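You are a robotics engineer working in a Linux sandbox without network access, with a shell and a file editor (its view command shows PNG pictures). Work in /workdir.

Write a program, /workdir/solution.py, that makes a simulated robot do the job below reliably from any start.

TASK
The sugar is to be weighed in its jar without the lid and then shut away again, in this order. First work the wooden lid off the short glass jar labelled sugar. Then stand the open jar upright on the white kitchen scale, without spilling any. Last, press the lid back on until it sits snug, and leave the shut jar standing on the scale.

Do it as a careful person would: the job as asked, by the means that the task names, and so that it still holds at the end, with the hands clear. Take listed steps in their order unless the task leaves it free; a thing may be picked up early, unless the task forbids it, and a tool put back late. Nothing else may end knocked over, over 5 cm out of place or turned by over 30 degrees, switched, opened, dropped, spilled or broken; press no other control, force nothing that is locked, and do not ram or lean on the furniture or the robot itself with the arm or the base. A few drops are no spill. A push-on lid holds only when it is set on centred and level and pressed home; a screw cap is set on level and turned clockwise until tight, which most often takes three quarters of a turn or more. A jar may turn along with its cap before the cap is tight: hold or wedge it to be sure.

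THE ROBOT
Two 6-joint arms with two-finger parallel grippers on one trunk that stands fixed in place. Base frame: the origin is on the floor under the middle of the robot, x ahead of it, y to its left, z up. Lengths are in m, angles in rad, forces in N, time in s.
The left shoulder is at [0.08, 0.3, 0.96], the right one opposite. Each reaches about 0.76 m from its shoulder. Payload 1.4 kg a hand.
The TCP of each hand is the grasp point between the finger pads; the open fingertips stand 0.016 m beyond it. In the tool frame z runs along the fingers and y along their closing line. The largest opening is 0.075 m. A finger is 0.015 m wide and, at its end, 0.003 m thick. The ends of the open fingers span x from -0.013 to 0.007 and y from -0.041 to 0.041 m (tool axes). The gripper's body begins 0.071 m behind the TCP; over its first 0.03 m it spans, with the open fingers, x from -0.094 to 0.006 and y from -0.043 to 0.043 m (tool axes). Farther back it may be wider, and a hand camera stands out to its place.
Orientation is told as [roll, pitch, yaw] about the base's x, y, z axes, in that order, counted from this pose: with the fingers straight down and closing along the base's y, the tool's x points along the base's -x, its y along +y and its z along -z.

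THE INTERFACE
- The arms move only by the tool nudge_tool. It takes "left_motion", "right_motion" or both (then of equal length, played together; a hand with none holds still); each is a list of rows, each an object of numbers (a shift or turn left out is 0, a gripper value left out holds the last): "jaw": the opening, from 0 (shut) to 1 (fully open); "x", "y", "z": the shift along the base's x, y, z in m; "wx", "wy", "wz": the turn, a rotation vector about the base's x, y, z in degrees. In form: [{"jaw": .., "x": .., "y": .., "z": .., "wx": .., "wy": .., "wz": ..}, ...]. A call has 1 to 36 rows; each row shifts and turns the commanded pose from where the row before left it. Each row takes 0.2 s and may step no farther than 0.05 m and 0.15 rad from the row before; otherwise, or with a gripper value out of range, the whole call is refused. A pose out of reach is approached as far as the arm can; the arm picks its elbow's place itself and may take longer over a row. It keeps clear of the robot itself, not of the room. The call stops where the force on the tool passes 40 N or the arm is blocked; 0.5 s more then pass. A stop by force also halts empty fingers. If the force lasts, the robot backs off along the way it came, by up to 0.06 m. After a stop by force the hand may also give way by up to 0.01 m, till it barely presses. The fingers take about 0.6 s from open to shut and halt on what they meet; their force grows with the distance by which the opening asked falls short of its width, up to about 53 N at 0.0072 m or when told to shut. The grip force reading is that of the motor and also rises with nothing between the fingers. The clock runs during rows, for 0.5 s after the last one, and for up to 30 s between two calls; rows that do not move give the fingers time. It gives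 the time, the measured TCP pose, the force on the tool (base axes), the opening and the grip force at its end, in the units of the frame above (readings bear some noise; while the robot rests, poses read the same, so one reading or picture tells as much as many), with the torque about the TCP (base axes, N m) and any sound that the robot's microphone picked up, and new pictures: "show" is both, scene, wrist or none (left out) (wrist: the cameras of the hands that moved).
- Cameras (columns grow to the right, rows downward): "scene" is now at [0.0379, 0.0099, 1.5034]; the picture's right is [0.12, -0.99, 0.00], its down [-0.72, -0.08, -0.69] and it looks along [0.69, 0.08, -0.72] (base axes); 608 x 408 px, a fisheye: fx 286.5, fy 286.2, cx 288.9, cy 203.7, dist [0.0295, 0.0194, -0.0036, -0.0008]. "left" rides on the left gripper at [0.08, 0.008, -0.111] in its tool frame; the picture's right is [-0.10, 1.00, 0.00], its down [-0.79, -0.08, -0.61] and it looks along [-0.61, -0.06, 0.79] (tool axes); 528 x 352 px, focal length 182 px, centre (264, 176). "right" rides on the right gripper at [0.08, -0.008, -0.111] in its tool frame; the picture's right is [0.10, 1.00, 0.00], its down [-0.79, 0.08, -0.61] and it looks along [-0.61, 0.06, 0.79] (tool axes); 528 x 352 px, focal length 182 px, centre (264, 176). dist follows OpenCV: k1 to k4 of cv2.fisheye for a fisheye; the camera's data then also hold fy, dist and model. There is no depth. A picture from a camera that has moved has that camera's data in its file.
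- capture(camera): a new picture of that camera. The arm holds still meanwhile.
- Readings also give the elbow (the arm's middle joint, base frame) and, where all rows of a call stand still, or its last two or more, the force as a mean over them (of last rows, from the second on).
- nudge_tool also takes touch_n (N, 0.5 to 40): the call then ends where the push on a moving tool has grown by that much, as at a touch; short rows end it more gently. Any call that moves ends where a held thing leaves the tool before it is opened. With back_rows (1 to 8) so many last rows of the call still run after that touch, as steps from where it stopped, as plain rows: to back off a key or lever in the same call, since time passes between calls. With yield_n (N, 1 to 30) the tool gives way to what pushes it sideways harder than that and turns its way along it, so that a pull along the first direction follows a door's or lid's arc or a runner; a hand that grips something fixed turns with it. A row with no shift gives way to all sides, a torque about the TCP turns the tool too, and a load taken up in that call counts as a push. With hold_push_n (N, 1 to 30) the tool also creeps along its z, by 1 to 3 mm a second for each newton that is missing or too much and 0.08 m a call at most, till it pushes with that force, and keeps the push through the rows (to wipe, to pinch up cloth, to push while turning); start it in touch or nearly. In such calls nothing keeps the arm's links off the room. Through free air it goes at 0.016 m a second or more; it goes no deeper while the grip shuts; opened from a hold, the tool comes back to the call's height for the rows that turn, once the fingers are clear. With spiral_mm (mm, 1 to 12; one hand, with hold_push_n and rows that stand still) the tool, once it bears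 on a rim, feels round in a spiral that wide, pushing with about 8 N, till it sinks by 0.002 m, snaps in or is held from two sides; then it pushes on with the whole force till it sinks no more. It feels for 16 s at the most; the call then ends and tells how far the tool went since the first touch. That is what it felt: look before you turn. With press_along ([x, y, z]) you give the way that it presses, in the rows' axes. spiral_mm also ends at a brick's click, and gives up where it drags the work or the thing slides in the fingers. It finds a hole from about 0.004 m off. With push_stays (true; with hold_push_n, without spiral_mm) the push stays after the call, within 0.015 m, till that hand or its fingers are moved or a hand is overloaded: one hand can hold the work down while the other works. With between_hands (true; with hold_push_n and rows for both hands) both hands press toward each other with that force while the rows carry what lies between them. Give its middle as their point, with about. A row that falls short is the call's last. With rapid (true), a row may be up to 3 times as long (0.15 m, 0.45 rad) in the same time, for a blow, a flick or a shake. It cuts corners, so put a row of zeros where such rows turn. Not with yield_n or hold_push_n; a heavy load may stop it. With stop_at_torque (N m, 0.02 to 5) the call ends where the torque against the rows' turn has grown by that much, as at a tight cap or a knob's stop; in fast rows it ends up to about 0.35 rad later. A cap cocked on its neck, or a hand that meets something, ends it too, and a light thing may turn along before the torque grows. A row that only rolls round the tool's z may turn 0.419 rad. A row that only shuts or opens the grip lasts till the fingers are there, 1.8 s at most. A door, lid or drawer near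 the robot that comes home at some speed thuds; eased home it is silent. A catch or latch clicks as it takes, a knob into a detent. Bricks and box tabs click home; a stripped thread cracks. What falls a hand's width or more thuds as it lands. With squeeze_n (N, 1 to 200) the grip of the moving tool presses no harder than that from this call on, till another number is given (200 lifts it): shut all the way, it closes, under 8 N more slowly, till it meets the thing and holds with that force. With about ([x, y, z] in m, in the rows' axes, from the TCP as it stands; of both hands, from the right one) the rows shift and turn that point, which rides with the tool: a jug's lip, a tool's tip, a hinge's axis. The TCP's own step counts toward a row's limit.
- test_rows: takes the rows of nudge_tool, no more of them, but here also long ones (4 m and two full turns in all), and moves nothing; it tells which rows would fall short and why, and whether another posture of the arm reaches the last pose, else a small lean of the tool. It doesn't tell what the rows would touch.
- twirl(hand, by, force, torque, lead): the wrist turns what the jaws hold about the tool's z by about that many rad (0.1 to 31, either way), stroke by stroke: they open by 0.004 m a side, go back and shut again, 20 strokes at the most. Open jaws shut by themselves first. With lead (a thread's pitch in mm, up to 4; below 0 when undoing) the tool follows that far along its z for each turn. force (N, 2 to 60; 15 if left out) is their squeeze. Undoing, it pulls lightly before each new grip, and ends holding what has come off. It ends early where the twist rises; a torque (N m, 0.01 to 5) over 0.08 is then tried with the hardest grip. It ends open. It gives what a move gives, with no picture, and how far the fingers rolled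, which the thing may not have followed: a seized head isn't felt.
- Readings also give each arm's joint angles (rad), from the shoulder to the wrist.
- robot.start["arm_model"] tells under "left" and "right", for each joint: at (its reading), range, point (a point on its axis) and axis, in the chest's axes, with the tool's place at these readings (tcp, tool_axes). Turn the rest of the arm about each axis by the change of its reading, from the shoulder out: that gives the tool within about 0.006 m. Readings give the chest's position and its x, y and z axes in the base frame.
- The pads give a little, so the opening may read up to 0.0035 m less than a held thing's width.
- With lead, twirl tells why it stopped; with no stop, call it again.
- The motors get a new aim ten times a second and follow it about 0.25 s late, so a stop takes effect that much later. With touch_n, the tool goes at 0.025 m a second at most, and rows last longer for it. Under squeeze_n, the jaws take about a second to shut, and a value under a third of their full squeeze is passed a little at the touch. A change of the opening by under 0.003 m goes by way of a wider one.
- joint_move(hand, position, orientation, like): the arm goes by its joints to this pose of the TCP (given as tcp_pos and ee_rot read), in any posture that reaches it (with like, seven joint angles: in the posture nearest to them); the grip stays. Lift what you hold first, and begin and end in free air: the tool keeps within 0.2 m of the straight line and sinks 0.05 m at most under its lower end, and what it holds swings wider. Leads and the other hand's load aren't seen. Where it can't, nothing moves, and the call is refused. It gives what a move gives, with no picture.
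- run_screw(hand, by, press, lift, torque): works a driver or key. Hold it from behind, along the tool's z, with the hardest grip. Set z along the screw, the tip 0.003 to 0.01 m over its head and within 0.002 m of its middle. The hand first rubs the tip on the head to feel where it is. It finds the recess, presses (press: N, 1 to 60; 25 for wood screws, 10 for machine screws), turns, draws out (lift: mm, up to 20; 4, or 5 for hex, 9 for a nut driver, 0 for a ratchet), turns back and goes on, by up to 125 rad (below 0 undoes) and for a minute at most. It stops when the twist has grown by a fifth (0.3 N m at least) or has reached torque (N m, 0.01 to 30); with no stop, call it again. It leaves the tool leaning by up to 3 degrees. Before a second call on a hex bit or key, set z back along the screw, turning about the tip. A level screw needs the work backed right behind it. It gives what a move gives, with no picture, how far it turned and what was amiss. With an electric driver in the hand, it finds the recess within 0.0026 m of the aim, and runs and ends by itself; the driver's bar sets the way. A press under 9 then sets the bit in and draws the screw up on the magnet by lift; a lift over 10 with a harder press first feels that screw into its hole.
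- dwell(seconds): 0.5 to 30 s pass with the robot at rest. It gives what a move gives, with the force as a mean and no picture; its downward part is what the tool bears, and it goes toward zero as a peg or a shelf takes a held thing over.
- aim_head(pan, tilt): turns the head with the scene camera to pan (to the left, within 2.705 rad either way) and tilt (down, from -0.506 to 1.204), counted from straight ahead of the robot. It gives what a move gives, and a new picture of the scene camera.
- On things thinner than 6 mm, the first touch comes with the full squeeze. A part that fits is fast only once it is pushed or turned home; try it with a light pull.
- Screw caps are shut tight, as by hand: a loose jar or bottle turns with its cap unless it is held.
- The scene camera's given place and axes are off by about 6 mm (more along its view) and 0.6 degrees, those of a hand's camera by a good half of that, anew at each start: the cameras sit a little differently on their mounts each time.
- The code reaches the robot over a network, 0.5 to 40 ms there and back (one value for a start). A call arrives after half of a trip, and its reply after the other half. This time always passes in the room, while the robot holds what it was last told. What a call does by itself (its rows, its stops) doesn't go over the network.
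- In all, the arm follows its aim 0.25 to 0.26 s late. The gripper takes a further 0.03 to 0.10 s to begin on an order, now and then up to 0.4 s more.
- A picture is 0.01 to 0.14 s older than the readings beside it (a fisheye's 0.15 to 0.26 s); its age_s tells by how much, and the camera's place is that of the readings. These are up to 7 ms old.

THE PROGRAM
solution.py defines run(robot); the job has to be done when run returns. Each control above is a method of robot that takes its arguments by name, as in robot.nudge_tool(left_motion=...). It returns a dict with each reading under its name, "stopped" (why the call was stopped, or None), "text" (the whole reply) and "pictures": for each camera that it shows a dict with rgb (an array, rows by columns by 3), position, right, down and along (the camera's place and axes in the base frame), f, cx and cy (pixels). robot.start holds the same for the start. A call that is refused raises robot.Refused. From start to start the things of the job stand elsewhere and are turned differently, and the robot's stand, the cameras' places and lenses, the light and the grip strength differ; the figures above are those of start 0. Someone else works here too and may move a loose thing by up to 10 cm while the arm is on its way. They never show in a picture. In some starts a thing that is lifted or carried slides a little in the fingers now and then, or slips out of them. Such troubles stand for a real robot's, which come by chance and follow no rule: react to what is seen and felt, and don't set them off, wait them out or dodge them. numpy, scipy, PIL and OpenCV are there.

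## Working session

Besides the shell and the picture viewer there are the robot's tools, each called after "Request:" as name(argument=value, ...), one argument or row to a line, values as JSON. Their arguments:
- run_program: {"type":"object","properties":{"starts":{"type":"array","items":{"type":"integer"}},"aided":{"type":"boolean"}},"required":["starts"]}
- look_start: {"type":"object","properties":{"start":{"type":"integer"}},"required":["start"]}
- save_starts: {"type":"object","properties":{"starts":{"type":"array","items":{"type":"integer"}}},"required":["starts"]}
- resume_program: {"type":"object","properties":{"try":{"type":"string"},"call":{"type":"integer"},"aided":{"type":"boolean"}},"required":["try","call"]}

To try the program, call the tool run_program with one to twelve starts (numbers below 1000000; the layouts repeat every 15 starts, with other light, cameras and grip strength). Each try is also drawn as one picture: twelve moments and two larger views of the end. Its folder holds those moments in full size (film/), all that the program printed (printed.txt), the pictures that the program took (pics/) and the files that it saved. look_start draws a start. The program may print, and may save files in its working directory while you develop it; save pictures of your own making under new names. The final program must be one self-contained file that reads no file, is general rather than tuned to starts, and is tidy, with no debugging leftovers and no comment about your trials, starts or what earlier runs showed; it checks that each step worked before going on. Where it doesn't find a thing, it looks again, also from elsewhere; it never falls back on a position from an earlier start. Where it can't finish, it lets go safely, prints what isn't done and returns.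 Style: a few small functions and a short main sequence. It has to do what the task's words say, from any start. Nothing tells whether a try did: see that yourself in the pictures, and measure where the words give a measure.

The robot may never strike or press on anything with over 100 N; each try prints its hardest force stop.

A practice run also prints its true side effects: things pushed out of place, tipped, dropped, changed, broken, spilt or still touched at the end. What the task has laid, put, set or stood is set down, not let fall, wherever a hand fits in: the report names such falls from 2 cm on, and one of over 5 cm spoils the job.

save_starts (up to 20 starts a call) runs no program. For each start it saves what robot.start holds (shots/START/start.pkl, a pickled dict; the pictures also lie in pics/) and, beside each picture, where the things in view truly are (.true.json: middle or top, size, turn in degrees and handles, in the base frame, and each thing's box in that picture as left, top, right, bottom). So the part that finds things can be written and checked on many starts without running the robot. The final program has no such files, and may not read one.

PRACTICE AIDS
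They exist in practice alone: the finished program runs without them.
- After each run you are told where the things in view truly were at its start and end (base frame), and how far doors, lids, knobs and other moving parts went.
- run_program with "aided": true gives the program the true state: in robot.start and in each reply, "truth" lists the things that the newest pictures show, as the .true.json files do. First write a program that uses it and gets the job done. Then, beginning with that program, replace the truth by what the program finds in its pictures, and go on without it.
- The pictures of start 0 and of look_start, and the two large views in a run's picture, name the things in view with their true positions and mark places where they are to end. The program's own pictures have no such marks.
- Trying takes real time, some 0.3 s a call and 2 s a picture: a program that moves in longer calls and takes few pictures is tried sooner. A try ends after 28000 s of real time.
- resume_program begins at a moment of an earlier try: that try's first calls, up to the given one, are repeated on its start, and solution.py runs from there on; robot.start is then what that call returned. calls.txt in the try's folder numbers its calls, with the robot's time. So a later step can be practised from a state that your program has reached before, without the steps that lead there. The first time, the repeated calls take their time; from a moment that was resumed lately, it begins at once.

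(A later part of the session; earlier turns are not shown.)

View /workdir/runs/032_start68/film.png

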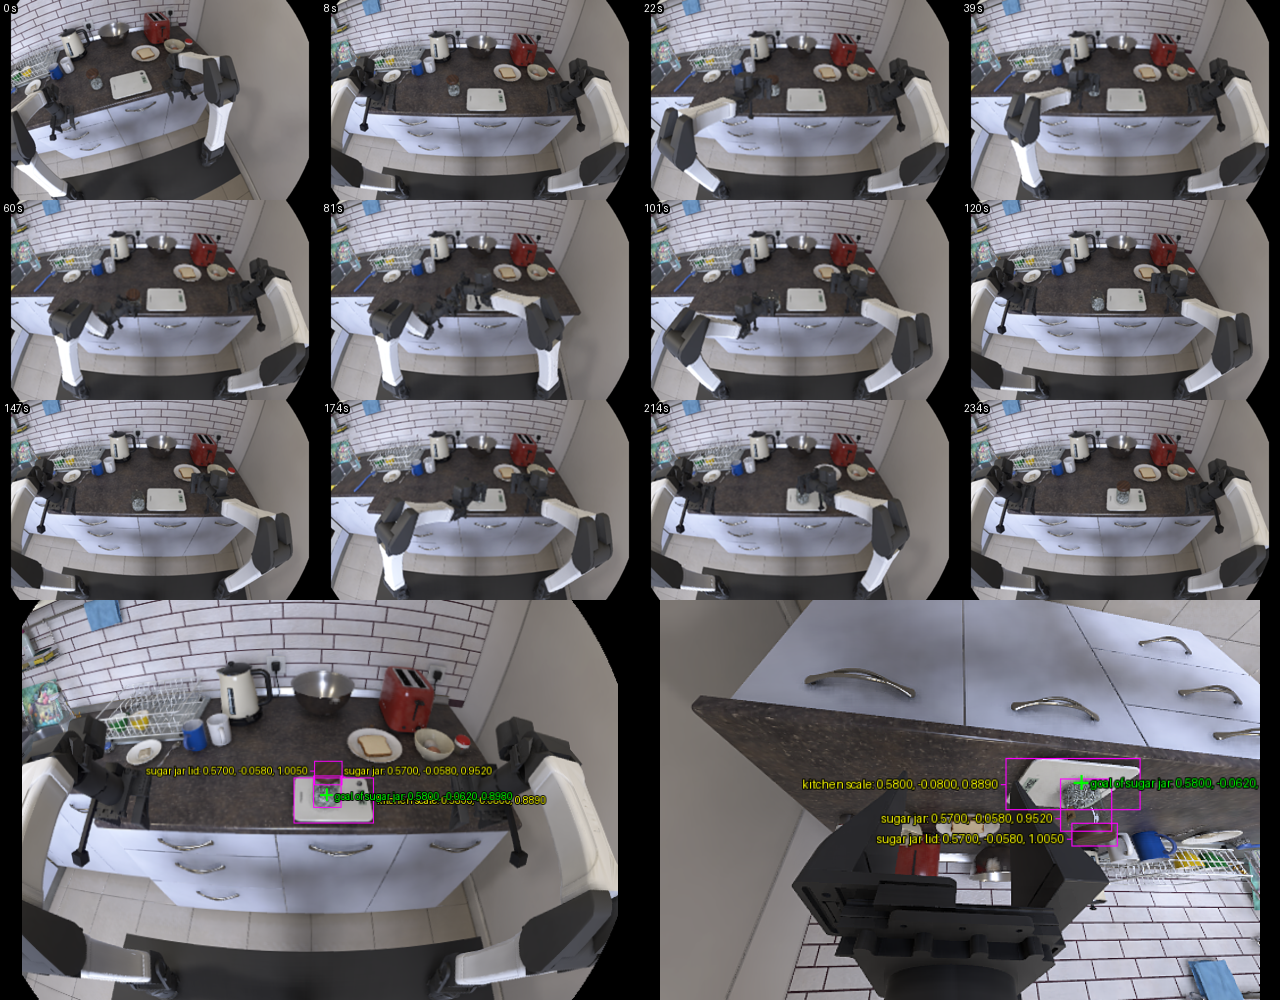

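```bash
cd /workdir; cat runs/032_start68/printed.txt; grep -n "aim_head" runs/032_start68/calls.txt; ls runs/032_start68/pics | grep png | tr '\n' ' '; echo; grep -n "aim_head" runs/032_start73/calls.txt; ls runs/032_start73/pics | grep png | tr '\n' ' '; cmp solution.py runs/032_start68/solution.py && echo same
```

```text
stand_jar_on_scale: stopped in row 1 (left hand): the held thing left the tool; the commanded pose is now the measured one
stand_jar_on_scale: stopped in row 3 (left hand): the held thing left the tool; the commanded pose is now the measured one
Done: the shut jar stands on the scale.
5:5 6.9 s aim_head
6:6 8.0 s aim_head
11:11 16.1 s aim_head
12:12 17.1 s aim_head
83:83 95.4 s aim_head
105:105 119.7 s aim_head
126:126 147.0 s aim_head
163:163 190.5 s aim_head
194:194 233.5 s aim_head
000_left.png 000_right.png 000_scene.png 001_left.png 003_right.png 006_scene.png 007_scene.png 009_left.png 013_scene.png 014_scene.png 016_left.png 018_left.png 021_left.png 024_left.png 031_left.png 037_left.png 047_left.png 073_right.png 075_right.png 078_right.png 098_scene.png 100_left.png 103_left.png 106_left.png 113_left.png 116_left.png 123_scene.png 125_left.png 127_left.png 131_left.png 147_scene.png 149_left.png 152_left.png 156_left.png 164_left.png 167_left.png 175_left.png 184_left.png 188_scene.png 193_right.png 196_right.png 200_right.png 202_right.png 218_right.png 222_scene.png 
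5:5 6.1 s aim_head
6:6 7.2 s aim_head
13:13 17.2 s aim_head
14:14 18.2 s aim_head
47:47 52.9 s aim_head
48:48 53.9 s aim_head
116:116 126.7 s aim_head
155:155 167.7 s aim_head
194:194 219.2 s aim_head
000_left.png 000_right.png 000_scene.png 001_left.png 003_right.png 005_scene.png 006_scene.png 008_left.png 014_scene.png 015_scene.png 017_left.png 019_left.png 023_left.png 028_left.png 032_left.png 038_left.png 045_left.png 054_scene.png 055_scene.png 057_left.png 059_left.png 063_left.png 069_left.png 076_left.png 083_left.png 086_left.png 105_right.png 109_right.png 116_right.png 135_scene.png 137_left.png 140_left.png 146_left.png 153_left.png 156_left.png 165_left.png 174_left.png 178_scene.png 183_right.png 186_right.png 190_right.png 197_right.png 201_right.png 217_right.png 221_scene.png same
```

```bash
cd /workdir; python - <<'E'
import cv2, numpy as np
def crop(p):
    im=cv2.imread(p); c=im[150:250,220:400]
    c=cv2.resize(c,None,fx=2.6,fy=2.6,interpolation=cv2.INTER_CUBIC)
    c=np.clip(255*(c/255.)**0.75,0,255).astype('u1')
    cv2.putText(c,p.split('/')[1][-7:]+' '+p.split('/')[-1][:3],(5,18),0,0.6,(0,255,255),1)
    return c
a=[crop(f'runs/032_start68/pics/{n}_scene.png') for n in ('123','147','188','222')]
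b=[crop(f'runs/032_start73/pics/{n}_scene.png') for n in ('054','221')]
cv2.imwrite('view/final_slips.png',np.vstack([np.hstack(a[:2]),np.hstack(a[2:]),np.hstack(b)]))
E
```

```text
(no output)
```

View /workdir/view/final_slips.png

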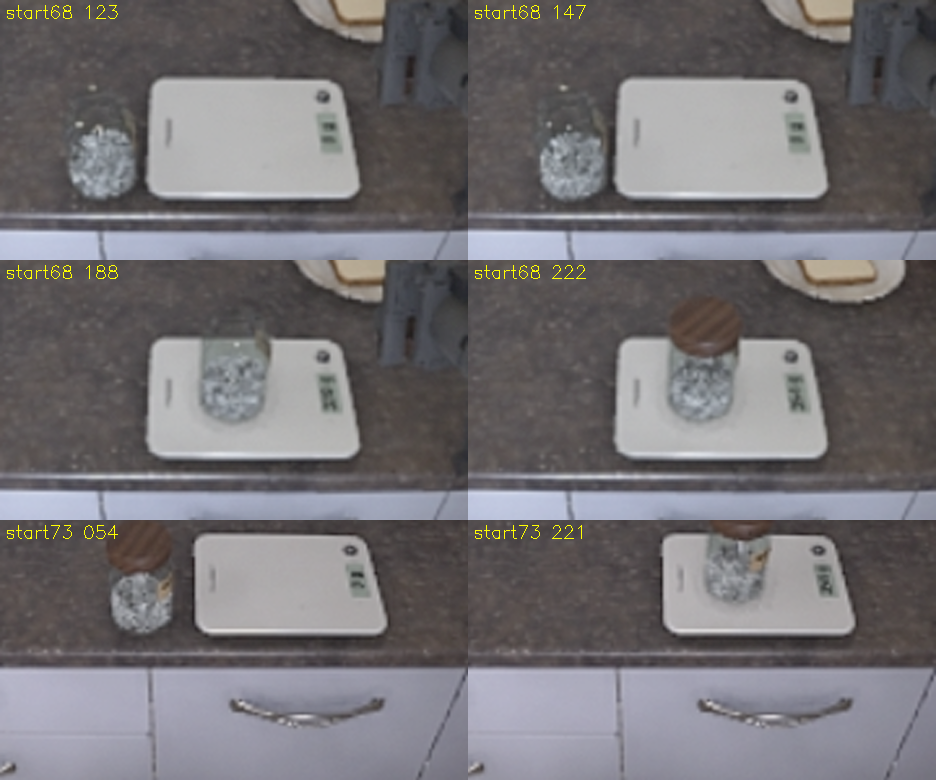

